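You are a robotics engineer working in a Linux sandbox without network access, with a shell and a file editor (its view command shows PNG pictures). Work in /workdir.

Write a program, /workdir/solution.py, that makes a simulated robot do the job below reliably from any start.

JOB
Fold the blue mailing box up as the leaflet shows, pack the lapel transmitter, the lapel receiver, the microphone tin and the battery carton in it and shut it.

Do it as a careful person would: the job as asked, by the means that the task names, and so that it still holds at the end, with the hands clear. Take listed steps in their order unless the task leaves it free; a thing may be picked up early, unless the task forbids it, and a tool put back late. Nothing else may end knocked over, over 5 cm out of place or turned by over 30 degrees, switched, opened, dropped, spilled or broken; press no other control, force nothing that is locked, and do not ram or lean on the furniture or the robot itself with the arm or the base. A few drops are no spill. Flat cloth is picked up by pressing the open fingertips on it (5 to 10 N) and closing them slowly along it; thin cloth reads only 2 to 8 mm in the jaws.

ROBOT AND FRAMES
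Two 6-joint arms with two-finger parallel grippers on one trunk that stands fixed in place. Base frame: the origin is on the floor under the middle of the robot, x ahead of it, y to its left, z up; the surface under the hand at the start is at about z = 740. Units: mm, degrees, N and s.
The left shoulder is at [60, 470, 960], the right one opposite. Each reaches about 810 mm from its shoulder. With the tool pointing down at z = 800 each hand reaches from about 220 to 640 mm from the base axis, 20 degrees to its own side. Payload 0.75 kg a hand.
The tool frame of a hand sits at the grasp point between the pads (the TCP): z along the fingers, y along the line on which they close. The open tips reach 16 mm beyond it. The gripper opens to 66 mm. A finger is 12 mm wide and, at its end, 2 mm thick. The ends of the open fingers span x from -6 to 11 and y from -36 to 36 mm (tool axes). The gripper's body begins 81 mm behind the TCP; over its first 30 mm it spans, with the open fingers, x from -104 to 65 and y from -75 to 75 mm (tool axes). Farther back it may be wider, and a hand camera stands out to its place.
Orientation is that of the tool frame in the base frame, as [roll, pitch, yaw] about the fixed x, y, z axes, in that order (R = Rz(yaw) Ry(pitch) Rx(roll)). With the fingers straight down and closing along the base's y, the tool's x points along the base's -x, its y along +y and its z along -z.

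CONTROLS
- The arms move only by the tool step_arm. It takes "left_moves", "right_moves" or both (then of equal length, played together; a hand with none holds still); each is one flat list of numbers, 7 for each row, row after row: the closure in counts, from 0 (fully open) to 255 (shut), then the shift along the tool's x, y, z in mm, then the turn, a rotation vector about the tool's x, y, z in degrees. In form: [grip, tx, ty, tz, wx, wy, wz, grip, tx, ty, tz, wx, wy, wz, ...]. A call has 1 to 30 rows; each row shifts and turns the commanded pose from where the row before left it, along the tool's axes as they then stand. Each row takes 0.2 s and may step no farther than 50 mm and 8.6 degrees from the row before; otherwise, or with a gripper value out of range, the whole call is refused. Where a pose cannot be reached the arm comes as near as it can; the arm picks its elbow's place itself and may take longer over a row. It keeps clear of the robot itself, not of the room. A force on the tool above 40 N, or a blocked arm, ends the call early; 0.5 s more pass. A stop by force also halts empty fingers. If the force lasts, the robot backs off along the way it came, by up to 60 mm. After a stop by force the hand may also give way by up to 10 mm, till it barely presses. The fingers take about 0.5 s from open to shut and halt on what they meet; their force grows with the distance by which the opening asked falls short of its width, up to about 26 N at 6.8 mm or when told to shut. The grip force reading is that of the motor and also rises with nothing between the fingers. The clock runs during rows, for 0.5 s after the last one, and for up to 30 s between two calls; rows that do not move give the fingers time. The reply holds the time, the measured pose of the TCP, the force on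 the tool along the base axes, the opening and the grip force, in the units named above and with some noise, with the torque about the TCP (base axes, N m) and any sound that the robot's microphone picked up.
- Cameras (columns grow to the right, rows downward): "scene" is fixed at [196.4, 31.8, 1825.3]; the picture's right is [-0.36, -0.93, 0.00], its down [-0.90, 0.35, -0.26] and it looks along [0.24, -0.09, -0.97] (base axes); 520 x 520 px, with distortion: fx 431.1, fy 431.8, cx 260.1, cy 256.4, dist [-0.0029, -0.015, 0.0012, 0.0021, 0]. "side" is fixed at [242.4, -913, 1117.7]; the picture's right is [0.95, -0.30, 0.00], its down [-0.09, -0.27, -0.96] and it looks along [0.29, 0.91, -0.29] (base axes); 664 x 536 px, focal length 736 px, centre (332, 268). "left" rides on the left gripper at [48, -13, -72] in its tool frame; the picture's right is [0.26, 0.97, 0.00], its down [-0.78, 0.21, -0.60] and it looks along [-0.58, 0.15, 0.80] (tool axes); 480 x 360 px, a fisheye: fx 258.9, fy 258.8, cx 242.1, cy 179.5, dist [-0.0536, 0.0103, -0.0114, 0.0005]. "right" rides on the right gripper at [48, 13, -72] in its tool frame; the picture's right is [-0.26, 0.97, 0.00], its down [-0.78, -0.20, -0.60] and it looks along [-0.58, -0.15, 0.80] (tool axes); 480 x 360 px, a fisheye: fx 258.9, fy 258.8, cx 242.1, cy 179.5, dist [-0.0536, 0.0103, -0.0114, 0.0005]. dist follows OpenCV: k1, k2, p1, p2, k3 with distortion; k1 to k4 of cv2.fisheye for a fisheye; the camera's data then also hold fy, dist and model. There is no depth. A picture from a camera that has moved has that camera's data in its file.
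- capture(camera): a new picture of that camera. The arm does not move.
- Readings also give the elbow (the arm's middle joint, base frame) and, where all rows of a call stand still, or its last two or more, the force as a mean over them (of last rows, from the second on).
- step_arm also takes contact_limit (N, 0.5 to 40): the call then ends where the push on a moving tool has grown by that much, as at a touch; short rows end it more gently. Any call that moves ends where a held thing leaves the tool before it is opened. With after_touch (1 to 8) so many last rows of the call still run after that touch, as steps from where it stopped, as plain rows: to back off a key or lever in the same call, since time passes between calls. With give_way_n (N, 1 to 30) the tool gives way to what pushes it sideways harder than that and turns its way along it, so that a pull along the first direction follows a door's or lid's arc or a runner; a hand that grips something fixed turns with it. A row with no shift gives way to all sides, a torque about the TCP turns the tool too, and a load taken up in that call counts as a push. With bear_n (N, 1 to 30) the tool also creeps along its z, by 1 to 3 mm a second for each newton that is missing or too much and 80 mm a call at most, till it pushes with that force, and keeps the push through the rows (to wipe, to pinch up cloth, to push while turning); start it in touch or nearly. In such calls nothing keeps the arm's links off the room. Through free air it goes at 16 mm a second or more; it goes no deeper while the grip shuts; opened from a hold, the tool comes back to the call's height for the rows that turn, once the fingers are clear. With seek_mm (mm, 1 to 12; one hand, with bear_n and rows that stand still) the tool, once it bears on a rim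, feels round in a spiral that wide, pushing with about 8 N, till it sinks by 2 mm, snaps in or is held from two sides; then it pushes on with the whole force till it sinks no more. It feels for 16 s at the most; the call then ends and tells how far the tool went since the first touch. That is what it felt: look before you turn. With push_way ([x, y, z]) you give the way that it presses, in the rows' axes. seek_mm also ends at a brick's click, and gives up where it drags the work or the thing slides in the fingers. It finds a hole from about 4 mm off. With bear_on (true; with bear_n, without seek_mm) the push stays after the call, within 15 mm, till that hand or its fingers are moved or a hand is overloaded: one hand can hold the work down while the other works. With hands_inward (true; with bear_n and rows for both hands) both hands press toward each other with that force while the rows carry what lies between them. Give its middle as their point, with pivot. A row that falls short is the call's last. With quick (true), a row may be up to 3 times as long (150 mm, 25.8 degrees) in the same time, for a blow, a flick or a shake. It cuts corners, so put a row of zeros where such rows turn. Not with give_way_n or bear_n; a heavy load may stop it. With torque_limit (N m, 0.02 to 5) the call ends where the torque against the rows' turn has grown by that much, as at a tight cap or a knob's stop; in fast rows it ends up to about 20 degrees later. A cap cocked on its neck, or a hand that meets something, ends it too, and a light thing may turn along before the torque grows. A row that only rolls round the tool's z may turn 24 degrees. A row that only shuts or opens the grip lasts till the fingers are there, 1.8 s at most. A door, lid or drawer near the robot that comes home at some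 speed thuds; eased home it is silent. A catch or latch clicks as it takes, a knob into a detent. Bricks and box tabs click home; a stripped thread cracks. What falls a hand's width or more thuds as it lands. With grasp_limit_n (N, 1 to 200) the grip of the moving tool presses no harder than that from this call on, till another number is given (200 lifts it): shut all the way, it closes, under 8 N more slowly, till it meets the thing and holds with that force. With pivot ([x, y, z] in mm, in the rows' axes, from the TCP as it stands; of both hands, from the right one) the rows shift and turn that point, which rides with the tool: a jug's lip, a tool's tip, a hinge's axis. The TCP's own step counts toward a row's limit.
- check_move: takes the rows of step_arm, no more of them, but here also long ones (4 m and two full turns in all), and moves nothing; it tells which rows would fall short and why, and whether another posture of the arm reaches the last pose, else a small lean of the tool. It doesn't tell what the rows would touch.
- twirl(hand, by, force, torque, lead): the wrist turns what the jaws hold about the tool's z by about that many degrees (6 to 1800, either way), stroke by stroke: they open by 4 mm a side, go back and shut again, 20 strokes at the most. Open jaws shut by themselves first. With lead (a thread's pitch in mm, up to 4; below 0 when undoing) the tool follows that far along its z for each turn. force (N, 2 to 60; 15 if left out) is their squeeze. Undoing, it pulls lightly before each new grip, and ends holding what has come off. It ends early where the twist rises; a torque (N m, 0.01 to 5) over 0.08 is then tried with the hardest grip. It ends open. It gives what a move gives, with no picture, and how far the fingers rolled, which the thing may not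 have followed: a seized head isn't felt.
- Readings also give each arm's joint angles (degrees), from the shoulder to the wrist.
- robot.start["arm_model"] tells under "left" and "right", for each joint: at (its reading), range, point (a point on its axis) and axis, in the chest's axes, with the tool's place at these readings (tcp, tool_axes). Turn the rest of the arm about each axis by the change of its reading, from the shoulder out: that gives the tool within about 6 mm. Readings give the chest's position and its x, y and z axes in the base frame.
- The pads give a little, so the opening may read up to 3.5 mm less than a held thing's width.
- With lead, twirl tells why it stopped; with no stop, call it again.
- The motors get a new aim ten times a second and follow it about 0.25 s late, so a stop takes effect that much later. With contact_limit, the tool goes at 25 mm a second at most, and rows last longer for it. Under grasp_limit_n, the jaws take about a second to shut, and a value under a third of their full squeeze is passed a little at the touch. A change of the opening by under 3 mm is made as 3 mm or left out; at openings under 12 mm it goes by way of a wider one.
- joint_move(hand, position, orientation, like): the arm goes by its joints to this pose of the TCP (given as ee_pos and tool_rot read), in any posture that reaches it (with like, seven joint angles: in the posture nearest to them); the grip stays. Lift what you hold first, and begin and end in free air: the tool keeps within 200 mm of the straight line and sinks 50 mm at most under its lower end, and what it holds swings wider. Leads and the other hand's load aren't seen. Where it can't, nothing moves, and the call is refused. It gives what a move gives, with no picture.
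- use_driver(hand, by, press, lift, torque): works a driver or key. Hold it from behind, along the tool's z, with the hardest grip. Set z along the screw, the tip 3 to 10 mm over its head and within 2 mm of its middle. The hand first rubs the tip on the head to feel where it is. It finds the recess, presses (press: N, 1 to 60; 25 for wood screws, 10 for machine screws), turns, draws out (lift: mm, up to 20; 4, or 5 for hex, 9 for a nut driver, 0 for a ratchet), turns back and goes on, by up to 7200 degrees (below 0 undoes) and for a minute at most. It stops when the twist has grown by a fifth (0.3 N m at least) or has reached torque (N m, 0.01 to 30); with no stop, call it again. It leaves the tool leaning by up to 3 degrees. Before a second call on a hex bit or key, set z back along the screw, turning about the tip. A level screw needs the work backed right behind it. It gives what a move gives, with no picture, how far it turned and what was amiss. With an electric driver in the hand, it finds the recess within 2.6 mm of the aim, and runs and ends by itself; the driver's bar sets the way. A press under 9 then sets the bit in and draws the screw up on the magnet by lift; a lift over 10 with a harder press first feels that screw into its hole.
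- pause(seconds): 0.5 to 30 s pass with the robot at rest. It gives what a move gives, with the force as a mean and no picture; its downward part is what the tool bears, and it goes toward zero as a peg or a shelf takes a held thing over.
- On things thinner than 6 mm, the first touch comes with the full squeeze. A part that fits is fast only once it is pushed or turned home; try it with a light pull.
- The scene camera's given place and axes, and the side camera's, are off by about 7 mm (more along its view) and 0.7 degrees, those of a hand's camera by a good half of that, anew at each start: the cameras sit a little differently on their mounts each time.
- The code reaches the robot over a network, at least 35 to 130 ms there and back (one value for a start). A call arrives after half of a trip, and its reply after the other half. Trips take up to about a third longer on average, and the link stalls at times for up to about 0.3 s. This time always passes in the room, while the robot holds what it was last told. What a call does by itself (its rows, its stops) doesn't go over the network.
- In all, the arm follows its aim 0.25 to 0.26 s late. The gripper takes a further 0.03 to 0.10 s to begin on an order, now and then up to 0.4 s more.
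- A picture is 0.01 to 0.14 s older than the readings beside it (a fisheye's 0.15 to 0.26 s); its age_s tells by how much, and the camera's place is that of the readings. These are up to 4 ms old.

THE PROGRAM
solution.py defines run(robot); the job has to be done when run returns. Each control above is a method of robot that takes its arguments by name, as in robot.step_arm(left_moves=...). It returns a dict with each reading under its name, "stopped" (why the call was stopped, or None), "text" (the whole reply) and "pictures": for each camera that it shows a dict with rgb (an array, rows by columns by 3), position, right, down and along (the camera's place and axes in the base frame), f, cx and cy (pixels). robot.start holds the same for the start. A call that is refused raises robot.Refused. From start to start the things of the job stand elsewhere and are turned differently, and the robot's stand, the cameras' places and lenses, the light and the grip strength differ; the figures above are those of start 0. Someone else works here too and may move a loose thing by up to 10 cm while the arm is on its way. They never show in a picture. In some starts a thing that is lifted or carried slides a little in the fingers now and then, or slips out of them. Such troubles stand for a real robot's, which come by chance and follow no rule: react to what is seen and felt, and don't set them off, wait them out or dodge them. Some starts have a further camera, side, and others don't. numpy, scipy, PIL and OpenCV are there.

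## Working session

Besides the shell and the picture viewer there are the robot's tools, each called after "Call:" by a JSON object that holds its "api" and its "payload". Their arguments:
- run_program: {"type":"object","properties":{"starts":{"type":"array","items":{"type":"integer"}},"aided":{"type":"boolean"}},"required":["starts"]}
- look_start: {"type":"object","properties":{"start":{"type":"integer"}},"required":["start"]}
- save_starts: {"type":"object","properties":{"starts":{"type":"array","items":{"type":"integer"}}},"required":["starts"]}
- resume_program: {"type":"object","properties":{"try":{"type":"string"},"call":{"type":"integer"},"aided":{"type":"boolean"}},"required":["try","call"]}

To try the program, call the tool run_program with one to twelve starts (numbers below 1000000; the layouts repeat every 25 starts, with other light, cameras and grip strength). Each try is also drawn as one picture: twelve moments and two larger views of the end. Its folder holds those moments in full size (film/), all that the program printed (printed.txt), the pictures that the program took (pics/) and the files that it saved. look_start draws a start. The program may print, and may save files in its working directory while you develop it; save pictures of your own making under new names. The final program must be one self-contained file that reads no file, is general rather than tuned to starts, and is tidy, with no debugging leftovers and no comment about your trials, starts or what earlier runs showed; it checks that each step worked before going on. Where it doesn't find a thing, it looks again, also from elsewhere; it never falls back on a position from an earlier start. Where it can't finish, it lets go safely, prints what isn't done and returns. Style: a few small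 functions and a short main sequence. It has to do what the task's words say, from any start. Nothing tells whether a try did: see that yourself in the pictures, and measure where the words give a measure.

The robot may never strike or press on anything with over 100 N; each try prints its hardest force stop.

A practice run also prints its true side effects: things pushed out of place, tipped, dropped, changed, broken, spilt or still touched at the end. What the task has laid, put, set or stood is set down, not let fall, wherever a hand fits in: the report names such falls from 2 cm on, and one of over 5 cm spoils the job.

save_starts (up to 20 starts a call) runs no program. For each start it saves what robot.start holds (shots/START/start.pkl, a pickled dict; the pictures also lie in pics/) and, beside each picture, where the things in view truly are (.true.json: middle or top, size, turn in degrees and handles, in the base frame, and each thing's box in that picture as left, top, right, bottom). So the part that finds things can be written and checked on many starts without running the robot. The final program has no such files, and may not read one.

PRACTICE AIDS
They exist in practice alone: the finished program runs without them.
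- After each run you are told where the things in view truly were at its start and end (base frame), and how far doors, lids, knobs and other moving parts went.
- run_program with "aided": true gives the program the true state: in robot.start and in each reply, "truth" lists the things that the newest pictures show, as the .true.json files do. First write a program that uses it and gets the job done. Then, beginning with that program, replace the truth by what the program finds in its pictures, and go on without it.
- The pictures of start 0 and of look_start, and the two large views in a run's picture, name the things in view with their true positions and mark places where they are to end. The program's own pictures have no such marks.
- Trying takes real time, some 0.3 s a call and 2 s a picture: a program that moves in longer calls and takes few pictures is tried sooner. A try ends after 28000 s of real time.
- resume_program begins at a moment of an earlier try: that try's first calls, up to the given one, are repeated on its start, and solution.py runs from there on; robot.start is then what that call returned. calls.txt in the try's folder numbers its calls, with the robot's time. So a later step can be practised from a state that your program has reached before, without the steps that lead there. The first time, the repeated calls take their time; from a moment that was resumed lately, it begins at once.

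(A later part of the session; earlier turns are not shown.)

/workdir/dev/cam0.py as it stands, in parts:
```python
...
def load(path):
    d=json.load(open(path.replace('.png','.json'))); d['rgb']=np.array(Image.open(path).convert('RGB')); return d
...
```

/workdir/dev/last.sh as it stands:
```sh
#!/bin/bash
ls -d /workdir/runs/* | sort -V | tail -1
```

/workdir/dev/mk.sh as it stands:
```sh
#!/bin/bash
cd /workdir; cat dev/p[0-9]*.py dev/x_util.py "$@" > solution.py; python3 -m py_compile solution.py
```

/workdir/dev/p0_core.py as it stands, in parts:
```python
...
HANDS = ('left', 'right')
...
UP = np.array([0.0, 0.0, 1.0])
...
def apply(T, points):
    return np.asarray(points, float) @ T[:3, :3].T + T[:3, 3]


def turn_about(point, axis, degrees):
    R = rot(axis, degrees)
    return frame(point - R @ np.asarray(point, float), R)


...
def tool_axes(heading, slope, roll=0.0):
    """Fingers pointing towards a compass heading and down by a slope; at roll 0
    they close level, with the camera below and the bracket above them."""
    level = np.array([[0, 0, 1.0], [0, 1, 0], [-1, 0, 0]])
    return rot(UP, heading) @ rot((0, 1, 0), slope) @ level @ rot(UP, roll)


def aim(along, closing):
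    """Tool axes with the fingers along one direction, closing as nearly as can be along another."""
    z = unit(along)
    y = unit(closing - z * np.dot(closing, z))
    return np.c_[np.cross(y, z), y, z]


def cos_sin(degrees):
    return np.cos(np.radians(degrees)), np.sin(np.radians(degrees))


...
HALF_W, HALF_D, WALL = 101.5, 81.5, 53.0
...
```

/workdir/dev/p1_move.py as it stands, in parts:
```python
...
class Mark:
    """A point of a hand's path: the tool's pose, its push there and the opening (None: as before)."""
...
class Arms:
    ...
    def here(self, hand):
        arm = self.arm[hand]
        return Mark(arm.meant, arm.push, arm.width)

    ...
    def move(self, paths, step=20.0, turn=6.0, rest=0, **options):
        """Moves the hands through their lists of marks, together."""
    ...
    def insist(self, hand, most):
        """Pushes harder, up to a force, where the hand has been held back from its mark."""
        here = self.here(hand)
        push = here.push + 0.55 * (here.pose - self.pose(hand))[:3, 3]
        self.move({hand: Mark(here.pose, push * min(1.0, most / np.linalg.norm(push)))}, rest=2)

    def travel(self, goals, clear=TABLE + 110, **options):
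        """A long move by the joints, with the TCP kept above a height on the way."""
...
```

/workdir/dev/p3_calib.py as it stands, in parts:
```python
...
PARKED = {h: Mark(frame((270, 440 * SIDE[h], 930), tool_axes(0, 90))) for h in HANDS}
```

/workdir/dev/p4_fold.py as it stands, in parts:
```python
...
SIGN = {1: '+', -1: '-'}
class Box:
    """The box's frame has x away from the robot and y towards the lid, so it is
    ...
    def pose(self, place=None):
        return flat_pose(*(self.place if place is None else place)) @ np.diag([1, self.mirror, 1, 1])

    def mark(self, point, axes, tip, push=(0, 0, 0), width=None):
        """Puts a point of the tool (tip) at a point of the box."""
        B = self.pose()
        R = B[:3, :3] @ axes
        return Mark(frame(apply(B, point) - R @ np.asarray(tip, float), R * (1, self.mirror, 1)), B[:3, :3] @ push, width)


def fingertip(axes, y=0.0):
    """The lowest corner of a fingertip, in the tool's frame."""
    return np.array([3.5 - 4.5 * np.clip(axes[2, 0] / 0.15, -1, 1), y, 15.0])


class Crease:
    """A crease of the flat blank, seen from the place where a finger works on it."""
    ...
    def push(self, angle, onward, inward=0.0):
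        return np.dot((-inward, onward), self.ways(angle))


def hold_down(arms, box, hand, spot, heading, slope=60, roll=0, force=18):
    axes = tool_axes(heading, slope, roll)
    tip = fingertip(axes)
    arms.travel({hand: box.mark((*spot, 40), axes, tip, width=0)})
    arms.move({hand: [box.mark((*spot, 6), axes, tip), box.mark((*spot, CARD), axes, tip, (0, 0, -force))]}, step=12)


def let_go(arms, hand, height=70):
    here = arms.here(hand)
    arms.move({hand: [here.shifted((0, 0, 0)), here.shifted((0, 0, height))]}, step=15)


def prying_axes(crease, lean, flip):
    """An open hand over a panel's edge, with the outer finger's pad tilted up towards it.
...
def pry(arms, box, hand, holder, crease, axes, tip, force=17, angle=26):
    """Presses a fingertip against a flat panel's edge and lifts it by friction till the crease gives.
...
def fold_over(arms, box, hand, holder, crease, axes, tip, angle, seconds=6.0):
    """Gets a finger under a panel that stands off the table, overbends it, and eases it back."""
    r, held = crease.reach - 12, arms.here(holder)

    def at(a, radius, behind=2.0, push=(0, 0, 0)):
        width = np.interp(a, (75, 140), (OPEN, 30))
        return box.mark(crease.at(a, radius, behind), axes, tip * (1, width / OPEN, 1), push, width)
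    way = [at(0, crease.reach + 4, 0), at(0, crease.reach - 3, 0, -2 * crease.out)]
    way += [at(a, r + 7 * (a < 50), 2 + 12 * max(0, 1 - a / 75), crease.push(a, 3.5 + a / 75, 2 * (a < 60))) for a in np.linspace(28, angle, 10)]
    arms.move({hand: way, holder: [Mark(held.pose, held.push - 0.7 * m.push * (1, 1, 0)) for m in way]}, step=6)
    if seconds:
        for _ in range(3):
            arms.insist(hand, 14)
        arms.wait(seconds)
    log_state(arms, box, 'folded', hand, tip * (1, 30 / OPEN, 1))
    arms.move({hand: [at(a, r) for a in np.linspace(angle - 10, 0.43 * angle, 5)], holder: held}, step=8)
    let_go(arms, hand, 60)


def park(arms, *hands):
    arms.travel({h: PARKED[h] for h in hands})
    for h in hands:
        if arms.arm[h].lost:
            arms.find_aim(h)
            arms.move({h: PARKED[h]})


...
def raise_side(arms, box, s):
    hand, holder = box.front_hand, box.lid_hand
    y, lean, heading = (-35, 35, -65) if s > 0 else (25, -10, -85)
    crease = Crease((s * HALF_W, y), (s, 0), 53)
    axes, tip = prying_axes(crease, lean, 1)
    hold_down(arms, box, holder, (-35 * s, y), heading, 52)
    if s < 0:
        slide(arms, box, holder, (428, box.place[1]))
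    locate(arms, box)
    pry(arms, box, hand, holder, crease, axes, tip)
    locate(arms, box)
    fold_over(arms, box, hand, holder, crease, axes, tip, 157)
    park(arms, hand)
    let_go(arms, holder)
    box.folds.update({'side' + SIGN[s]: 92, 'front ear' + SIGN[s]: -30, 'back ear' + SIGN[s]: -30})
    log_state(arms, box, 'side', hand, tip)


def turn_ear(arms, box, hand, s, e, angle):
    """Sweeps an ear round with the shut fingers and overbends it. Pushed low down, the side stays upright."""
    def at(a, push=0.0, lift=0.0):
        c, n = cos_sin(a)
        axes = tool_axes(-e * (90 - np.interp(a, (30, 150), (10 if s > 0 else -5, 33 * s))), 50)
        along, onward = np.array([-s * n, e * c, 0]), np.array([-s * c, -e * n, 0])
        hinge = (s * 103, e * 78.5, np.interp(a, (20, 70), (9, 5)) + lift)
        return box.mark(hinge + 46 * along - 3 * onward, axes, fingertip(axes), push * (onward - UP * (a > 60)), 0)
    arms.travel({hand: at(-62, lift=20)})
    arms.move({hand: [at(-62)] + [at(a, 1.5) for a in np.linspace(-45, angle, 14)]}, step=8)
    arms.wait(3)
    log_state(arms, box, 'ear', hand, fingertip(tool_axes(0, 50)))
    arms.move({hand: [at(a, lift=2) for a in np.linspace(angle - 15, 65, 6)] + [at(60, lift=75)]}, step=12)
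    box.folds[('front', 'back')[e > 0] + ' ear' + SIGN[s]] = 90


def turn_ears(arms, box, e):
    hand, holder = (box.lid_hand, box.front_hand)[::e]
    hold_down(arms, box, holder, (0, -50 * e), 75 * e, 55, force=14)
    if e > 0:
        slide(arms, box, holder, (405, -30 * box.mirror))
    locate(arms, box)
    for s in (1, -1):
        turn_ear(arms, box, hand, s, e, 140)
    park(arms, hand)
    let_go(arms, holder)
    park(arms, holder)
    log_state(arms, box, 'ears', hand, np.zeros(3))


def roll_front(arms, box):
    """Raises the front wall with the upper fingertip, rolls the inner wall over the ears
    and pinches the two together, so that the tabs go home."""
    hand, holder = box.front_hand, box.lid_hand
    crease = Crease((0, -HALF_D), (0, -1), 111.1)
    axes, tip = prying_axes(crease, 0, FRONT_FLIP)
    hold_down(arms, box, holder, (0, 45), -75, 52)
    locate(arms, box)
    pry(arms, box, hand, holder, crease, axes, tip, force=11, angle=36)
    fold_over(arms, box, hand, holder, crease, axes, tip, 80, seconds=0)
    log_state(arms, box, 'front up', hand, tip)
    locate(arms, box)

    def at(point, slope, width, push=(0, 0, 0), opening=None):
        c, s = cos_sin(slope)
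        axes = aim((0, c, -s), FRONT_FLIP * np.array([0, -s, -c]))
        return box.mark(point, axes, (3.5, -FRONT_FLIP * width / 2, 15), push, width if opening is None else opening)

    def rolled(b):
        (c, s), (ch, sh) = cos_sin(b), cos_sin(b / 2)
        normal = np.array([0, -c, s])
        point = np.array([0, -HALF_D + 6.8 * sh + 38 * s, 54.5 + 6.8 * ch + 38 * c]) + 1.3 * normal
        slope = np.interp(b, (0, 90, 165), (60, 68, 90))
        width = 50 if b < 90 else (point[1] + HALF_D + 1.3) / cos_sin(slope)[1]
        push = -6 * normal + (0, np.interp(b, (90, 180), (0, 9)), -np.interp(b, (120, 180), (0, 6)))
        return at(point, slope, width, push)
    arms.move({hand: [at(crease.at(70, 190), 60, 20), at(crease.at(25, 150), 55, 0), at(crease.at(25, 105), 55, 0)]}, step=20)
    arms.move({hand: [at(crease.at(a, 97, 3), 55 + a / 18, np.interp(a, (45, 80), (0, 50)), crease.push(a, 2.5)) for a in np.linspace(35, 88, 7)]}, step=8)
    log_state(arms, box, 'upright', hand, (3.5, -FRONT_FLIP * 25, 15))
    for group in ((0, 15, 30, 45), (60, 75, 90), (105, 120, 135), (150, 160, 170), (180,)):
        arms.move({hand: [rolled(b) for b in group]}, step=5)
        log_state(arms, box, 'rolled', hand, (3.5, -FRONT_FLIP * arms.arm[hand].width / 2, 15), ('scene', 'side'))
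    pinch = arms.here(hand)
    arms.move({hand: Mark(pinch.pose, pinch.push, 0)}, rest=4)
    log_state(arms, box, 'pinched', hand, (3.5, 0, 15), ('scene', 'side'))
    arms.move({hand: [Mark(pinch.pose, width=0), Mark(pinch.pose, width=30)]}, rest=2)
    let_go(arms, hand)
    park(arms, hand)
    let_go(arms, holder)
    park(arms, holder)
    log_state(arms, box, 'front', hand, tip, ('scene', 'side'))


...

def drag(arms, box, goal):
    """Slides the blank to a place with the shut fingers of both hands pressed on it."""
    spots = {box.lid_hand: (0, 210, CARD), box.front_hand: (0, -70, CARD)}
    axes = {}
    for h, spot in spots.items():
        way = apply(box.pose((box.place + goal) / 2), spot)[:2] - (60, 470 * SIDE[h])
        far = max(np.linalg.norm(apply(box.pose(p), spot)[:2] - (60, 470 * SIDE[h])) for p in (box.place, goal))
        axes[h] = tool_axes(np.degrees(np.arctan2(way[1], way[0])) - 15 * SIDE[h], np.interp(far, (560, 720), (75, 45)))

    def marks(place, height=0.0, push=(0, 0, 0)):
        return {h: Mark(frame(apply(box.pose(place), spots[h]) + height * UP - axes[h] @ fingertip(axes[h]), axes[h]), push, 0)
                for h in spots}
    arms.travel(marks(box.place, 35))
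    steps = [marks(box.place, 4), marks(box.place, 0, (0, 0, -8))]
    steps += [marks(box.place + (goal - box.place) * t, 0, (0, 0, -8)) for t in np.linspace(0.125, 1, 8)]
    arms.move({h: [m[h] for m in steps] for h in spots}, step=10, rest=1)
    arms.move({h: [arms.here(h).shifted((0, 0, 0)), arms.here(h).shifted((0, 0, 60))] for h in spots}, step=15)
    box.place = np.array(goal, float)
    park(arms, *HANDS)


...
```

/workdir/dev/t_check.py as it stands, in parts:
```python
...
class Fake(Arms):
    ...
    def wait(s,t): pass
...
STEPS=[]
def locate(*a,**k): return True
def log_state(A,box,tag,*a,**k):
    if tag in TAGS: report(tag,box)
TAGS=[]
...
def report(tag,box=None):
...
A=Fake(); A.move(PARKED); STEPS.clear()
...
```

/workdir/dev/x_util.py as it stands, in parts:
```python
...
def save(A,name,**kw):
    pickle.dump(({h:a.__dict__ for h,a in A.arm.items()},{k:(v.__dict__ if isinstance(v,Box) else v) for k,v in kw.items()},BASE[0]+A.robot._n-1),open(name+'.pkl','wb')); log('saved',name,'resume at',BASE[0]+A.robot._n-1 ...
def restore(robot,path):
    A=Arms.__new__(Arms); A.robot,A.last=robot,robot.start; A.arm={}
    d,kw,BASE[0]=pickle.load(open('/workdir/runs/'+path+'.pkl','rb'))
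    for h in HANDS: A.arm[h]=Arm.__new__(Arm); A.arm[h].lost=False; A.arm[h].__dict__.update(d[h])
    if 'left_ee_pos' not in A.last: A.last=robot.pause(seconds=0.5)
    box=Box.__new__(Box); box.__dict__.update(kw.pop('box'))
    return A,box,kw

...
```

```bash
cd /workdir; ls pics | head -30; ls runs/038_start10 runs/038_start10/film; cat start0/pics/000_scene.json | head -30; python3 -c "
import json;d=json.load(open('shots/10/pics/'+[f for f in __import__('os').listdir('shots/10/pics') if f.endswith('scene.true.json')][0]))
for t in (d if isinstance(d,list) else d['things']): print(t)
"
```

```text
runs/038_start10:
calls.txt
film
film.png
log.txt
pics
pinched.pkl
printed.txt
s_000_neutral_scene.png
s_001_lean4_scene.png
s_002_lean8_scene.png
s_003_pull_scene.png
s_004_upright_scene.png
s_005_pressed_scene.png
s_006_pressed_right.png
s_007_open_scene.png
s_008_up_scene.png
s_009_up_right.png
solution.py

runs/038_start10/film:
00_314s.png
01_331s.png
02_334s.png
03_335s.png
04_337s.png
05_338s.png
06_338s.png
07_340s.png
08_341s.png
09_344s.png
10_346s.png
11_346s.png
{"position": [196.4, 31.8, 1825.3], "right": [-0.3637, -0.9315, 0.0], "down": [-0.8996, 0.3512, -0.2597], "along": [0.2419, -0.0944, -0.9657], "f": 431.1, "cx": 260.1, "cy": 256.4, "fy": 431.8, "dist": [-0.0029, -0.015, 0.0012, 0.0021, 0], "model": "radial", "age_s": 0.014}{'name': 'blue mailing box', 'centre': [388.0, -31.0, 741.0], 'size': [203.0, 163.0, 3.0], 'yaw': 1.0, 'tilt': 0, 'foot_top_z': [740.0, 743.0], 'box': [231, 240, 317, 339]}
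{'name': 'lapel transmitter', 'centre': [514.0, -312.0, 750.0], 'size': [46.0, 75.0, 20.0], 'yaw': -90.0, 'tilt': 0, 'foot_top_z': [740.0, 760.0], 'box': [377, 203, 403, 236]}
{'name': 'blue mailing box inside', 'top': [388.0, -30.0, 743.0], 'size': [176.0, 126.0], 'yaw': 1.0}
{'name': 'lapel receiver', 'centre': [383.0, -343.0, 750.0], 'size': [46.0, 71.0, 20.0], 'yaw': -22.0, 'tilt': 0, 'foot_top_z': [740.0, 760.0]}
{'name': 'microphone tin', 'centre': [565.0, 422.0, 749.0], 'size': [49.0, 49.0, 19.0], 'yaw': -160.0, 'tilt': 0, 'foot_top_z': [740.0, 759.0], 'box': [52, 222, 75, 245]}
{'name': 'battery carton', 'centre': [548.0, 304.0, 748.0], 'size': [31.0, 54.0, 17.0], 'yaw': 34.0, 'tilt': 0, 'foot_top_z': [740.0, 757.0], 'box': [102, 222, 131, 248]}
{'name': 'blue mailing box front wall', 'centre': [389.0, -140.0, 741.0], 'moves': 'turns', 'axis': [-1.0, -0.01, 0.0], 'pivot': [389.0, -113.0, 741.0], 'now': -0.0, 'shut_open': [90.0, 0.0], 'box': [303, 238, 341, 330]}
{'name': 'blue mailing box left lid wing', 'centre': [268.0, 182.0, 741.0], 'handles': [[251.0, 194.0, 741.0]], 'moves': 'turns', 'axis': [-0.01, 1.0, 0.0], 'pivot': [288.0, 179.0, 741.0], 'now': 0.0, 'shut_open': [90.0, 0.0], 'box': [150, 340, 214, 368]}
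{'name': 'blue mailing box lid', 'centre': [385.0, 180.0, 741.0], 'moves': 'turns', 'axis': [1.0, 0.01, 0.0], 'pivot': [386.0, 103.0, 741.0], 'now': 0.0, 'shut_open': [90.0, 0.0], 'box': [139, 253, 217, 349]}
{'name': 'blue mailing box back wall', 'centre': [387.0, 77.0, 741.0], 'moves': 'turns', 'axis': [1.0, 0.01, 0.0], 'pivot': [387.0, 50.0, 741.0], 'now': -0.0, 'shut_open': [90.0, 0.0], 'box': [207, 249, 242, 342]}
{'name': 'blue mailing box wall top', 'centre': [390.0, -170.0, 741.0], 'moves': 'turns', 'axis': [-1.0, -0.01, 0.0], 'pivot': [390.0, -166.0, 741.0], 'now': -0.0, 'shut_open': [90.0, 0.0], 'box': [332, 274, 344, 325]}
{'name': 'blue mailing box left back ear', 'centre': [259.0, 74.0, 741.0], 'handles': [[269.0, 97.0, 741.0]], 'moves': 'turns', 'axis': [1.0, 0.01, 0.0], 'pivot': [258.0, 45.0, 741.0], 'now': 0.0, 'shut_open': [90.0, 0.0], 'box': [216, 339, 246, 364]}
{'name': 'blue mailing box left front ear', 'centre': [261.0, -141.0, 741.0], 'handles': [[272.0, -163.0, 741.0]], 'moves': 'turns', 'axis': [-1.0, -0.01, 0.0], 'pivot': [260.0, -111.0, 741.0], 'now': -0.0, 'shut_open': [90.0, 0.0], 'box': [316, 327, 346, 353]}
{'name': 'blue mailing box inner wall', 'centre': [390.0, -199.0, 741.0], 'handles': [[390.0, -217.0, 741.0]], 'moves': 'turns', 'axis': [-1.0, -0.01, 0.0], 'pivot': [390.0, -173.0, 741.0], 'now': -0.0, 'shut_open': [90.0, 0.0], 'box': [336, 270, 367, 324]}
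{'name': 'blue mailing box left side', 'centre': [260.0, -33.0, 741.0], 'moves': 'turns', 'axis': [-0.01, 1.0, 0.0], 'pivot': [286.0, -33.0, 741.0], 'now': 0.0, 'shut_open': [90.0, 0.0], 'box': [243, 329, 320, 363]}
{'name': 'blue mailing box lid flap', 'centre': [384.0, 278.0, 741.0], 'handles': [[384.0, 293.0, 741.0]], 'moves': 'turns', 'axis': [1.0, 0.01, 0.0], 'pivot': [384.0, 256.0, 741.0], 'now': 0.0, 'shut_open': [90.0, 0.0], 'box': [120, 265, 146, 347]}
```

View /workdir/start0/pics/000_scene.png

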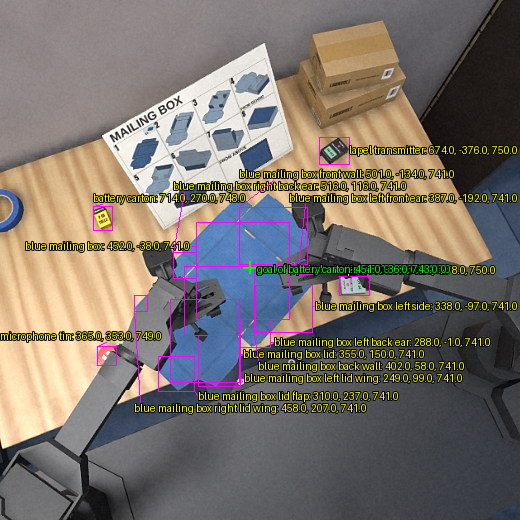

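```bash
cd /workdir; python3 - <<'EOF'
import re
s=open('dev/p4_fold.py').read()
a=s.index('def roll_front'); b=s.index('def drag')
new='''def roll_front(arms, box):
    """Raises the front wall with the upper fingertip, rolls the inner wall over the ears
    and pinches the two together, so that the tabs go home."""
    hand, holder = box.front_hand, box.lid_hand
    crease = Crease((0, -HALF_D), (0, -1), 111.1)
    axes, tip = prying_axes(crease, 0, -1)
    hold_down(arms, box, holder, (0, 45), -75, 52)
    locate(arms, box)
    pry(arms, box, hand, holder, crease, axes, tip, force=11, angle=36)
    fold_over(arms, box, hand, holder, crease, axes, tip, 80, seconds=0)
    log_state(arms, box, 'front up', hand, tip)
    locate(arms, box)

    def at(point, slope, width, push=(0, 0, 0)):
        c, s = cos_sin(slope)
        return box.mark(point, aim((0, c, -s), np.array([0, s, c])), (3.5, width / 2, 15), push, width)

    def rolled(b):
        (c, s), (ch, sh) = cos_sin(b), cos_sin(min(b - 13, 95))
        normal, r = np.array([0, -c, s]), np.interp(b, (0, 90), (38, 47))
        point = np.array([0, -HALF_D + 6.8 * sh + r * s, 54.5 + 6.8 * ch + r * c]) + 1.3 * normal
        slope = np.interp(b, (0, 90, 165), (60, 68, 90))
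        width = np.interp(b, (45, 90), (50, 59)) if b < 90 else (point[1] + HALF_D + 1.3) / cos_sin(slope)[1]
        return at(point, slope, width, -5 * normal + (0, np.interp(b, (90, 180), (0, 5)), 0))
    arms.move({hand: [at(crease.at(70, 190), 60, 20), at(crease.at(25, 150), 55, 0), at(crease.at(25, 105), 55, 0)]})
    arms.move({hand: [at(crease.at(a, 97, 3), 55 + a / 18, np.interp(a, (45, 80), (0, 50)), crease.push(a, 2.5))
                      for a in np.linspace(35, 88, 7)]}, step=8)
    arms.move({hand: [rolled(b) for b in (*range(0, 160, 15), 160, 170, 180)]}, step=5, rest=1)
    arms.move({hand: Mark(arms.here(hand).pose, arms.here(hand).push, 0)}, rest=4)
    log_state(arms, box, 'pinched', hand, (3.5, 0, 15))
    pinch, B = arms.pose(hand), box.pose()
    for lean in (0, 4, 8):
        arms.move({hand: Mark(turn_about(apply(B, crease.point), B[:3, 0], lean * box.mirror) @ pinch, 2 * UP)}, rest=2)
        log_state(arms, box, 'lean', hand, (3.5, 0, 15))
    arms.move({hand: [at((0, -73, 13), 90, 8.6), at((0, -62, 13), 90, 30), at((0, -62, 70), 90, 30)]}, step=8)
    log_state(arms, box, 'let go', hand, (3.5, 0, 15))
    axes = aim(-UP, np.array([1.0, 0, 0]))
    for x in (-56, 56):
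        arms.move({hand: [box.mark((x, -78, z), axes, (3.5, 0, 15), push, 0) for z, push in ((70, (0, 0, 0)), (56, -12 * UP))]}, step=12, rest=3)
        log_state(arms, box, 'pressed', hand, (3.5, 0, 15))
        let_go(arms, hand, 20)
    park(arms, hand)
    let_go(arms, holder)
    park(arms, holder)
    box.folds.update(front=90, rim=90, inner=90)
    log_state(arms, box, 'front', hand, tip, ('scene', 'side'))


def raise_wing(arms, box, s):
    hand, holder = box.lid_hand, box.front_hand
    y, lean, heading = (238, -35, 65) if s > 0 else (207, 10, 85)
    crease = Crease((s * 96, y), (s, 0), 45)
    axes, tip = prying_axes(crease, lean, -1)
    hold_down(arms, box, holder, (-35 * s, y), heading, 52)
    locate(arms, box)
    pry(arms, box, hand, holder, crease, axes, tip)
    locate(arms, box)
    fold_over(arms, box, hand, holder, crease, axes, tip, 148)
    park(arms, hand)
    let_go(arms, holder)
    box.folds['wing' + SIGN[s]] = 88
    log_state(arms, box, 'wing', hand, tip)


def raise_flap(arms, box):
    hand, holder = box.lid_hand, box.front_hand
    crease = Crease((0, 287.5), (0, 1), 44.5)
    axes, tip = prying_axes(crease, 0, 1)
    hold_down(arms, box, holder, (0, 185), 75, 55)
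    locate(arms, box)
    pry(arms, box, hand, holder, crease, axes, tip)
    locate(arms, box)
    fold_over(arms, box, hand, holder, crease, axes, tip, 160)
    park(arms, hand)
    let_go(arms, holder)
    box.folds['flap'] = 95
    log_state(arms, box, 'flap', hand, tip)


'''
s=s[:a]+new+s[b:]
s=s.replace('axes, tip, 157)','axes, tip, 148)')
open('dev/p4_fold.py','w').write(s)
EOF
cat > dev/c1.py <<'EOF'
TAGS+=['wing','flap','front']
box=Box(405,-80,0,1); box.folds.update({'side+':90,'side-':90}); box.folds.update({e+' ear'+s:90 for e in('front','back') for s in '+-'})
roll_front(A,box)
box.place=np.array([410,-125,0.])
raise_wing(A,box,1); raise_wing(A,box,-1); raise_flap(A,box)
EOF
python3 dev/t_check.py dev/c1.py
```

```text
front: rows 294 hands (22, 202)
   left  spare 109 q2max  49 q4    0..  46 q5   20..  64 q6  -64..   8 jump   4 | body z  30 plate 140 leaflet 167 card  24
   right spare  92 q2max  40 q4    0..  56 q5   34..  67 q6  -31.. 136 jump   7 | body z  76 plate 118 leaflet 136 card  29
wing: rows 131 hands (30, 85)
   left  spare  39 q2max  61 q4    0..  45 q5   58..  74 q6    8.. 108 jump   6 | body z  23 plate 161 leaflet  33 card  51
   right spare  66 q2max  56 q4    0..   7 q5   20..  64 q6  -10..   8 jump   4 | body z  30 plate 100 leaflet 203 card  28
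wing: rows 120 hands (17, 70)
   left  spare 174 q2max  33 q4  -20..   0 q5   25..  64 q6  -24..   8 jump   4 | body z  66 plate  20 leaflet 248 card  34
   right spare  36 q2max  63 q4    5..  35 q5   29..  46 q6  -59..  -7 jump   5 | body z  30 plate 124 leaflet 123 card  20
flap: rows 117 hands (3, 73)
   left  spare 144 q2max  38 q4    0..  21 q5   36..  64 q6    8..  28 jump   6 | body z  76 plate 161 leaflet 132 card  41
   right spare  36 q2max  54 q4   22..  30 q5   26..  46 q6  -51.. -37 jump   3 | body z  34 plate 146 leaflet 164 card  16
```

```bash
cd /workdir; cat > dev/c1.py <<'EOF'
box=Box(410,-125,0,1); box.folds.update({'side+':90,'side-':90,'wing+':88,'wing-':88,'front':90,'rim':90,'inner':90}); box.folds.update({e+' ear'+s:90 for e in('front','back') for s in '+-'})
hand, holder = box.lid_hand, box.front_hand
for spot,hd,sl,lean,flip,x in (((0,190),75,48,0,1,0),((30,195),80,48,0,1,-15),((-30,200),65,48,0,1,25),((30,195),80,48,-15,1,-15),((30,195),80,48,-15,-1,-15),((0,195),80,45,0,1,0)):
    A.move(PARKED); STEPS.clear()
    crease = Crease((x, 287.5), (0, 1), 44.5)
    axes, tip = prying_axes(crease, lean, flip)
    hold_down(A, box, holder, spot, hd, sl)
    pry(A, box, hand, holder, crease, axes, tip)
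    fold_over(A, box, hand, holder, crease, axes, tip, 160)
    report(str((spot,hd,sl,lean,flip,x)),box)
EOF
python3 dev/t_check.py dev/c1.py
```

```text
((0, 190), 75, 48, 0, 1, 0): rows 99 hands (3, 77)
   left  spare 144 q2max  38 q4    0..  21 q5   36..  64 q6    8..  28 jump   5 | body z  76 plate 161 leaflet 132 card  59
   right spare  92 q2max  52 q4    0..  52 q5   19..  64 q6  -68..   8 jump   5 | body z  23 plate 143 leaflet 161 card   9
((30, 195), 80, 48, 0, 1, -15): rows 98 hands (2, 74)
   left  spare 156 q2max  36 q4    0..  21 q5   34..  64 q6    8..  29 jump   5 | body z  76 plate 158 leaflet 144 card  50
   right spare  64 q2max  57 q4    0..  47 q5   28..  64 q6  -68..   8 jump   5 | body z  23 plate 161 leaflet 130 card  11
((-30, 200), 65, 48, 0, 1, 25): rows 100 hands (8, 82)
   left  spare 125 q2max  40 q4    0..  20 q5   39..  64 q6    8..  27 jump   6 | body z  76 plate 161 leaflet 112 card  68
   right spare 108 q2max  50 q4    0..  33 q5    8..  64 q6  -38..   8 jump   4 | body z  23 plate 103 leaflet 198 card  11
((30, 195), 80, 48, -15, 1, -15): rows 98 hands (20, 78)
   left  spare 192 q2max  32 q4   -1..   7 q5   14..  64 q6    8..  49 jump   5 | body z  60 plate 137 leaflet 179 card  30
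   right spare  64 q2max  57 q4    0..  47 q5   28..  64 q6  -68..   8 jump   5 | body z  23 plate 161 leaflet 130 card  11
((30, 195), 80, 48, -15, -1, -15): rows 112 hands (24, 92)
   left  spare 196 q2max  31 q4   -2..   6 q5   13..  64 q6 -144..   8 jump   6 | body z  69 plate  82 leaflet 193 card  46
   right spare  64 q2max  57 q4    0..  47 q5   28..  64 q6  -68..   8 jump   5 | body z  23 plate 161 leaflet 130 card  11
((0, 195), 80, 45, 0, 1, 0): rows 99 hands (3, 80)
   left  spare 144 q2max  38 q4    0..  21 q5   36..  64 q6    8..  28 jump   5 | body z  76 plate 161 leaflet 132 card  59
   right spare  90 q2max  54 q4    0..  64 q5   22..  64 q6  -84..   8 jump   5 | body z  18 plate 149 leaflet 152 card  10
```

```bash
cd /workdir; python3 - <<'EOF'
s=open('dev/p4_fold.py').read()
s=s.replace('''    crease = Crease((0, 287.5), (0, 1), 44.5)
    axes, tip = prying_axes(crease, 0, 1)
    hold_down(arms, box, holder, (0, 185), 75, 55)''','''    crease = Crease((-18, 287.5), (0, 1), 44.5)
    axes, tip = prying_axes(crease, -18, 1)
    hold_down(arms, box, holder, (30, 202), 80, 50)''')
open('dev/p4_fold.py','w').write(s)
EOF
cat > dev/e2.py <<'EOF'
def run(robot):
    A,box,_=restore(robot,'026_start10/dragged')
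    raise_side(A,box,1)
    raise_side(A,box,-1); park(A,*HANDS); save(A,'near',box=box)
    turn_ears(A,box,-1); turn_ears(A,box,1); save(A,'ears',box=box)
    roll_front(A,box); save(A,'front',box=box)
EOF
dev/mk.sh dev/e2.py
```

```text
(no output)
```

Call:
{"api": "resume_program", "payload": {"try": "026_start10", "call": 35, "aided": true}}

```text
start 10: the program ran to its end; ended at 365 s after 143 calls; force stops 1, the hardest at 40 N; side effects: none; picture: runs/039_start10/film.png
truly, at the start (base frame, mm): blue mailing box middle [388.0, -31.0, 741.0], turned 1.0 degrees; lapel transmitter middle [514.0, -312.0, 750.0], turned -90.0 degrees; blue mailing box inside top [388.0, -30.0, 743.0], turned 1.0 degrees; lapel receiver middle [383.0, -343.0, 750.0], turned -22.0 degrees; microphone tin middle [565.0, 422.0, 749.0], turned -160.0 degrees; battery carton middle [548.0, 304.0, 748.0], turned 34.0 degrees; blue mailing box front wall middle [389.0, -140.0, 741.0], turned to -0.0 degrees (shut 90.0, open 0.0); blue mailing box left lid wing middle [268.0, 182.0, 741.0], turned to 0.0 degrees (shut 90.0, open 0.0); blue mailing box lid middle [385.0, 180.0, 741.0], turned to 0.0 degrees (shut 90.0, open 0.0); blue mailing box back wall middle [387.0, 77.0, 741.0], turned to -0.0 degrees (shut 90.0, open 0.0); blue mailing box wall top middle [390.0, -170.0, 741.0], turned to -0.0 degrees (shut 90.0, open 0.0); blue mailing box left back ear middle [259.0, 74.0, 741.0], turned to 0.0 degrees (shut 90.0, open 0.0); blue mailing box left front ear middle [261.0, -141.0, 741.0], turned to -0.0 degrees (shut 90.0, open 0.0); blue mailing box inner wall middle [390.0, -199.0, 741.0], turned to -0.0 degrees (shut 90.0, open 0.0);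 blue mailing box left side middle [260.0, -33.0, 741.0], turned to 0.0 degrees (shut 90.0, open 0.0); blue mailing box lid flap middle [384.0, 278.0, 741.0], turned to 0.0 degrees (shut 90.0, open 0.0)
truly, at the end (base frame, mm): blue mailing box middle [505.0, 13.0, 741.0], turned -18.0 degrees; lapel transmitter middle [514.0, -312.0, 750.0], turned -90.0 degrees; blue mailing box inside top [506.0, 15.0, 743.0], turned -18.0 degrees; lapel receiver middle [383.0, -343.0, 750.0], turned -22.0 degrees; microphone tin middle [565.0, 422.0, 749.0], turned -160.0 degrees; battery carton middle [664.0, 338.0, 748.0], turned 50.0 degrees; blue mailing box left lid wing middle [459.0, 254.0, 742.0], turned to 0.2 degrees (shut 90.0, open 0.0); blue mailing box left back ear middle [440.0, 147.0, 768.0], turned to 9.2 degrees (shut 90.0, open 0.0); blue mailing box inner wall middle [454.0, -146.0, 742.0], turned to 1.0 degrees (shut 90.0, open 0.0); blue mailing box lid flap middle [599.0, 309.0, 742.0], turned to 0.1 degrees (shut 90.0, open 0.0); blue mailing box wall top middle [463.0, -118.0, 742.0], turned to 0.8 degrees (shut 90.0, open 0.0); blue mailing box lid middle [569.0, 215.0, 742.0], turned to -0.0 degrees (shut 90.0, open 0.0); blue mailing box left front ear middle [376.0, -58.0, 769.0], turned to 11.8 degrees (shut 90.0, open 0.0); blue mailing box front wall middle [472.0, -90.0, 741.0], turned to -0.0 degrees (shut 90.0, open 0.0)
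truly, parts that move: blue mailing box front wall turns from 90 (shut) to 0 (open) degrees: -0 at the start, -9 to 0.3 on the way, -0 at the end; blue mailing box left lid wing turns from 90 (shut) to 0 (open) degrees: 0 at the start, 0 to 0.3 on the way, 0.2 at the end; blue mailing box lid turns from 90 (shut) to 0 (open) degrees: 0 at the start, -0.4 to 3.9 on the way, -0 at the end; blue mailing box back wall turns from 90 (shut) to 0 (open) degrees: -0 at the start, -4.6 to 2.3 on the way, 0 at the end; blue mailing box wall top turns from 90 (shut) to 0 (open) degrees: -0 at the start, -0 to 6.1 on the way, 0.8 at the end; blue mailing box left back ear turns from 90 (shut) to 0 (open) degrees: 0 at the start, -27.5 to 26.5 on the way, 9.2 at the end; blue mailing box left front ear turns from 90 (shut) to 0 (open) degrees: -0 at the start, -27.5 to 28.3 on the way, 11.8 at the end; blue mailing box inner wall turns from 90 (shut) to 0 (open) degrees: -0 at the start, -0 to 1 on the way, 1 at the end
```

```bash
cd /workdir; R=$(dev/last.sh); echo $R; cat $R/log.txt
```

```text
/workdir/runs/039_start10
# at edge tip [154.5 -35.3   3. ] err [ 0.  -0.3  3. ] w 66.1 | [395.0, -72.0] -2.0 
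# pried tip [150.  -36.7  24. ] err [ 0.4 -1.7  0.4] w 66.1 | [395.0, -72.0] -2.0 Rside=24
# released tip [162.3 -35.3   7.1] err [-0.2 -0.3  1.1] w 65.9 | [395.0, -72.0] -2.0 Rside=7
# folded tip [ 63.8 -35.4  19.6] err [-3.9 -0.4 -5.1] w 30.7 | [395.0, -73.0] -2.0 RBear=-70 RFear=-67 Rside=158
# side tip [-113.1 -341.2  172.5] err [ 0.3 -2.4 -2.5] w 65.9 | [395.0, -73.0] -2.0 RBear=-37 RFear=-36 Rside=93
# at edge tip [-153.    23.     2.1] err [ 1.5 -2.   2.1] w 65.9 | [421.0, -80.0] -1.0 RBear=-37 RFear=-36 Rside=93
# pried tip [-117.1   14.2   33. ] err [ 32.5 -10.8   9.3] w 65.9 | [421.0, -80.0] -1.0 Lside=6 RBear=-37 RFear=-36 Rside=93
# released tip [-162.1   22.3    7.3] err [ 0.4 -2.7  1.3] w 65.9 | [421.0, -80.0] -1.0 Lside=6 RBear=-37 RFear=-36 Rside=93
# folded tip [-67.1  24.4  26. ] err [ 0.7 -0.6  1.3] w 29.4 | [422.0, -81.0] -1.0 LBear=-28 LFear=-28 Lside=146 RBear=-37 RFear=-36 Rside=93
# side tip [-151.9 -332.2  173.1] err [ 0.8 -2.2 -1.9] w 65.9 | [423.0, -82.0] -1.0 LBear=-12 LFear=-12 Lside=86 RBear=-37 RFear=-36 Rside=93
saved near resume at 88
# ear tip [ 71.  -44.7   6.5] err [-0.2  0.5  1.5] w 0.0 | [423.0, -82.0] -1.0 LBear=-12 Lside=86 RBear=-37 RFear=149 Rside=89
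!! call 100 {'stopped in row 27 (right hand)': 'the force on the tool passed its limit at 40 N (the readings are from after the stop); the com
# ear tip [ -52.  -101.2    6.8] err [-1.4 -0.6 -0.2] w 0.0 | [452.0, -62.0] 1.0 tilt 2 Bw=2 Fw=-8 LBear=-12 LFear=28 Lside=106 RBear=-37 RFear=85 Rside=89 wtop=5
# ears tip [-149.1 -362.4  188. ] err [-3.  -1.6 -2. ] w 0.0 | [465.0, -24.0] 2.0 LBear=-12 LFear=13
# ear tip [100.4  55.1  47.2] err [29.3  9.9 42.2] w 0.0 | [461.0, 24.0] -1.0 LFear=13 Lside=86 RBear=-37 RFear=85 Rside=85
# ear tip [-20.   87.4  33.2] err [51.1 42.2 28.2] w 0.0 | [502.0, -5.0] -17.0 tilt 1 Bw=-5 LBear=26 LFear=12 Lside=102 lid=4 RFear=85 wtop=2
# ears tip [-192.6  423.3  193.6] err [2.6 8.7 3.6] w 0.0 | [502.0, -4.0] -17.0 LBear=12 LFear=12
saved ears resume at 131
# at edge tip [  -6.3 -178.9    5.1] err [-6.3 13.7  5.1] w 65.8 | [503.0, 9.0] -18.0 LBear=8 LFear=12 Lside=77 RFear=85 Rside=85
# pried tip [  -6.8 -157.1   74.2] err [-6.8 14.9  8.4] w 65.6 | [505.0, 11.0] -17.0 LBear=8 LFear=12 Lside=77 RFear=84 Rside=85
# released tip [   0.9 -200.5    5.4] err [ 0.9  0.1 -0.6] w 65.6 | [504.0, 11.0] -17.0 LBear=8 LFear=12 Lside=77 RFear=84
# folded tip [ -3.4 -78.8 107.5] err [-3.4  5.8  4.6] w 65.6 | [505.0, 11.0] -17.0 LBear=8 LFear=12 Lside=77 RFear=84 Rside=85
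# front up tip [   0.7 -164.2  114.8] err [ 0.7  0.2 -0.9] w 65.6 | [505.0, 12.0] -17.0 LBear=8 LFear=12 Lside=77 RFear=84 Rside=85
# pinched tip [  0.5 -77.9   5.5] err [ 0.5  0.2 -1.5] w 0.0 | [505.0, 13.0] -18.0 LBear=8 LFear=12 Lside=77 RFear=84 Rside=85
# lean tip [  2.4 -76.4   9.9] err [1.8 1.6 4.4] w 0.0 | [505.0, 13.0] -18.0 LBear=8 LFear=12 Lside=77 RFear=84 Rside=85
# lean tip [  3.5 -76.3  10.5] err [3.  1.9 4.8] w 0.0 | [505.0, 13.0] -18.0 LBear=8 LFear=12 Lside=77 RFear=84 Rside=85
# lean tip [  3.  -76.3  10.6] err [2.5 2.3 4.7] w 0.0 | [505.0, 13.0] -18.0 LBear=8 LFear=12 Lside=77 RFear=84 Rside=85
# let go tip [ -1.4 -76.6  68.4] err [-1.4  0.4 -1.6] w 30.2 | [505.0, 13.0] -18.0 LBear=8 LFear=12 Lside=77 RFear=84 Rside=85
# pressed tip [-59.5 -87.5  34.5] err [ -3.5  -9.5 -21.5] w 0.0 | [505.0, 13.0] -18.0 LBear=8 LFear=12 Lside=77 RFear=84 Rside=85
!! call 169 {'right hand out of reach, approached as far as the arm can': 'row 12 (row 12: joint 2 at its end (1 is at the shoulder); short by
# pressed tip [ 55.8 -82.4  75.7] err [0. 0. 0.] w 0.0 | [505.0, 13.0] -18.0 LBear=8 LFear=12 Lside=77 RFear=84 Rside=85
# front tip [ -85.1 -535.5  173.3] err [-2.1 -1.5 -1.7] w 0.0 | [505.0, 13.0] -18.0 LBear=9 LFear=12
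saved front resume at 178
```

```bash
cd /workdir; python3 - <<'EOF'
s=open('dev/p4_fold.py').read()
a=s.index('def turn_ear('); b=s.index('def turn_ears')
new='''def turn_ear(arms, box, hand, s, e, angle):
    """Sweeps an ear round with the shut fingers and overbends it. The tips push it low down and rise
    at first, so that the side stays upright and the ear's corner stays off the flat wall under it."""
    def at(a, push=0.0, lift=0.0):
        c, n = cos_sin(a)
        axes = tool_axes(-e * (90 - s * np.interp(a, (30, 150), (-18, 33))), 50)
        along, onward = np.array([-s * n, e * c, 0]), np.array([-s * c, -e * n, 0])
        hinge = (s * 103, e * 78.5, np.interp(a, (5, 40, 75), (7, 13, 5)) + lift)
        return box.mark(hinge + 48 * along - 3 * onward, axes, fingertip(axes), push * (onward - UP * (a > 60)), 0)
    arms.travel({hand: at(-62, lift=20)})
    arms.move({hand: [at(-62)] + [at(a, 1.5) for a in (-45, -30, -15, 5, 15, 25, 40)]}, step=6, rest=1)
    log_state(arms, box, 'ear 40', hand, fingertip(tool_axes(0, 50)))
    arms.move({hand: [at(a, 1.5) for a in np.linspace(55, angle, 7)]}, step=8)
    arms.wait(3)
    log_state(arms, box, 'ear', hand, fingertip(tool_axes(0, 50)))
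    arms.move({hand: [at(a, lift=2) for a in np.linspace(angle - 15, 65, 6)] + [at(60, lift=75)]}, step=12)
    box.folds[('front', 'back')[e > 0] + ' ear' + SIGN[s]] = 90


'''
s=s[:a]+new+s[b:]
s=s.replace('''        for _ in range(3):
            arms.insist(hand, 14)
        arms.wait(seconds)
''','''        for _ in range(4):
            arms.wait(seconds / 4)
            arms.insist(hand, 14)
''')
open('dev/p4_fold.py','w').write(s)
EOF
cat > dev/c1.py <<'EOF'
TAGS+=['side','ear']
box=Box(428,-80,0,1); box.folds.update({'side+':90,'side-':90})
turn_ears(A,box,-1)
turn_ears(A,box,1)
EOF
python3 dev/t_check.py dev/c1.py
cat > dev/e2.py <<'EOF'
def run(robot):
    A,box,_=restore(robot,'039_start10/near')
    turn_ears(A,box,-1); turn_ears(A,box,1); save(A,'ears',box=box)
    roll_front(A,box); save(A,'front',box=box)
EOF
dev/mk.sh dev/e2.py
```

```text
ear: rows 81 hands (46, 80)
   left  spare  89 q2max  51 q4    0..  35 q5   25..  64 q6  -54..   8 jump   4 | body z  34 plate 161 leaflet 150 card  26
   right spare  24 q2max  66 q4    0..  77 q5   18..  81 q6 -116..   8 jump   7 | body z  29 plate 161 leaflet   0 card  27
ear: rows 62 hands (47, 0)
   left  spare  90 q2max  51 q4   35..  35 q5   25..  25 q6  -54.. -54 jump   0 | body z  34 plate 164 leaflet 150 card  26
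   right spare 135 q2max  44 q4   48.. 139 q5   18..  56 q6 -166..-102 jump  22 | body z  29 plate  12 leaflet  82 card  26
ear: rows 151 hands (46, 150)
   left  spare   4 q2max  75 q4    0..  62 q5   14..  81 q6 -105..   8 jump   9 | body z  29 plate 161 leaflet  18 card  26
   right spare 181 q2max  39 q4    0..  85 q5   20..  64 q6 -136..   8 jump   7 | body z  30 plate 115 leaflet 150 card  27
ear: rows 62 hands (47, 0)
   left  spare 108 q2max  48 q4   48.. 154 q5    7..  50 q6 -164.. -69 jump  37 | body z  29 plate   0 leaflet 101 card  27
   right spare 184 q2max  38 q4   66..  66 q5   20..  20 q6  -94.. -94 jump   0 | body z  34 plate 141 leaflet 168 card  27
```

```bash
cd /workdir; sed -i 's/np.interp(a, (30, 150), (-18, 33))/np.interp(a, (-45, 10, 30, 150), (8, -16, -16, 33))/' dev/p4_fold.py; python3 dev/t_check.py dev/c1.py; dev/mk.sh dev/e2.py
```

```text
ear: rows 81 hands (46, 80)
   left  spare  89 q2max  51 q4    0..  35 q5   25..  64 q6  -54..   8 jump   4 | body z  34 plate 161 leaflet 150 card  26
   right spare  82 q2max  53 q4    0..  77 q5   18..  64 q6 -116..   8 jump   6 | body z  29 plate 161 leaflet  24 card  27
ear: rows 62 hands (47, 0)
   left  spare  90 q2max  51 q4   35..  35 q5   25..  25 q6  -54.. -54 jump   0 | body z  34 plate 164 leaflet 150 card  26
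   right spare 138 q2max  43 q4   49.. 115 q5   21..  54 q6 -155..-102 jump  10 | body z  29 plate  41 leaflet  84 card  26
ear: rows 151 hands (46, 150)
   left  spare  58 q2max  58 q4    0..  62 q5   14..  64 q6 -105..   8 jump   8 | body z  29 plate 161 leaflet  43 card  26
   right spare 180 q2max  39 q4    0..  83 q5   20..  64 q6 -135..   8 jump   7 | body z  30 plate 117 leaflet 150 card  27
ear: rows 62 hands (47, 0)
   left  spare 111 q2max  47 q4   48.. 127 q5   16..  49 q6 -148.. -69 jump  11 | body z  29 plate  19 leaflet 102 card  27
   right spare 184 q2max  38 q4   66..  66 q5   20..  20 q6  -94.. -94 jump   0 | body z  34 plate 141 leaflet 168 card  27
```

```bash
cd /workdir; sed -i 's/(405, -30 \* box.mirror)/(415, -25 * box.mirror)/' dev/p4_fold.py; dev/mk.sh dev/e2.py
```

```text
(no output)
```

Call:
{"api": "resume_program", "payload": {"try": "039_start10", "call": 88, "aided": true}}

```text
start 10: the program ran to its end; ended at 368 s after 91 calls; force stops 0; side effects: none; picture: runs/040_start10/film.png
truly, at the start (base frame, mm): blue mailing box middle [388.0, -31.0, 741.0], turned 1.0 degrees; lapel transmitter middle [514.0, -312.0, 750.0], turned -90.0 degrees; blue mailing box inside top [388.0, -30.0, 743.0], turned 1.0 degrees; lapel receiver middle [383.0, -343.0, 750.0], turned -22.0 degrees; microphone tin middle [565.0, 422.0, 749.0], turned -160.0 degrees; battery carton middle [548.0, 304.0, 748.0], turned 34.0 degrees; blue mailing box front wall middle [389.0, -140.0, 741.0], turned to -0.0 degrees (shut 90.0, open 0.0); blue mailing box left lid wing middle [268.0, 182.0, 741.0], turned to 0.0 degrees (shut 90.0, open 0.0); blue mailing box lid middle [385.0, 180.0, 741.0], turned to 0.0 degrees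 (shut 90.0, open 0.0); blue mailing box back wall middle [387.0, 77.0, 741.0], turned to -0.0 degrees (shut 90.0, open 0.0); blue mailing box wall top middle [390.0, -170.0, 741.0], turned to -0.0 degrees (shut 90.0, open 0.0); blue mailing box left back ear middle [259.0, 74.0, 741.0], turned to 0.0 degrees (shut 90.0, open 0.0); blue mailing box left front ear middle [261.0, -141.0, 741.0], turned to -0.0 degrees (shut 90.0, open 0.0); blue mailing box inner wall middle [390.0, -199.0, 741.0], turned to -0.0 degrees (shut 90.0, open 0.0); blue mailing box left side middle [260.0, -33.0, 741.0], turned to 0.0 degrees (shut 90.0, open 0.0); blue mailing box lid flap middle [384.0, 278.0, 741.0], turned to 0.0 degrees (shut 90.0, open 0.0)
truly, at the end (base frame, mm): blue mailing box middle [428.0, -31.0, 741.0], turned -2.0 degrees; lapel transmitter middle [514.0, -312.0, 750.0], turned -90.0 degrees; blue mailing box inside top [428.0, -29.0, 743.0], turned -2.0 degrees; lapel receiver middle [383.0, -343.0, 750.0], turned -22.0 degrees; microphone tin middle [565.0, 422.0, 749.0], turned -160.0 degrees; battery carton middle [548.0, 304.0, 748.0], turned 34.0 degrees; blue mailing box lid flap middle [438.0, 279.0, 742.0], turned to 0.1 degrees (shut 90.0, open 0.0); blue mailing box left lid wing middle [317.0, 188.0, 742.0], turned to 0.2 degrees (shut 90.0, open 0.0); blue mailing box inner wall middle [422.0, -198.0, 742.0], turned to 0.1 degrees (shut 90.0, open 0.0); blue mailing box lid middle [435.0, 181.0, 742.0], turned to -0.3 degrees (shut 90.0, open 0.0); blue mailing box wall top middle [423.0, -169.0, 742.0], turned to 0.1 degrees (shut 90.0, open 0.0); blue mailing box left front ear middle [351.0, -111.0, 769.0], turned to 81.8 degrees (shut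 90.0, open 0.0); blue mailing box front wall middle [424.0, -139.0, 742.0], turned to 0.0 degrees (shut 90.0, open 0.0); blue mailing box right lid wing middle [552.0, 180.0, 742.0], turned to 0.2 degrees (shut 90.0, open 0.0); blue mailing box left back ear middle [357.0, 51.0, 769.0], turned to 87.2 degrees (shut 90.0, open 0.0); blue mailing box right front ear middle [498.0, -114.0, 768.0], turned to 85.2 degrees (shut 90.0, open 0.0)
truly, parts that move: blue mailing box front wall turns from 90 (shut) to 0 (open) degrees: -0 at the start, -0 to 0.4 on the way, 0 at the end; blue mailing box left lid wing turns from 90 (shut) to 0 (open) degrees: 0 at the start, 0 to 0.3 on the way, 0.2 at the end; blue mailing box lid turns from 90 (shut) to 0 (open) degrees: 0 at the start, -0.4 to 0.1 on the way, -0.3 at the end; blue mailing box back wall turns from 90 (shut) to 0 (open) degrees: -0 at the start, -0.1 to 0.4 on the way, 0.3 at the end; blue mailing box wall top turns from 90 (shut) to 0 (open) degrees: -0 at the start, -0 to 0.1 on the way, 0.1 at the end; blue mailing box left back ear turns from 90 (shut) to 0 (open) degrees: 0 at the start, -27.5 to 153.1 on the way, 87.2 at the end; blue mailing box left front ear turns from 90 (shut) to 0 (open) degrees: -0 at the start, -27.5 to 147 on the way, 81.8 at the end; blue mailing box inner wall turns from 90 (shut) to 0 (open) degrees: -0 at the start, -0 to 0.2 on the way, 0.1 at the end
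```

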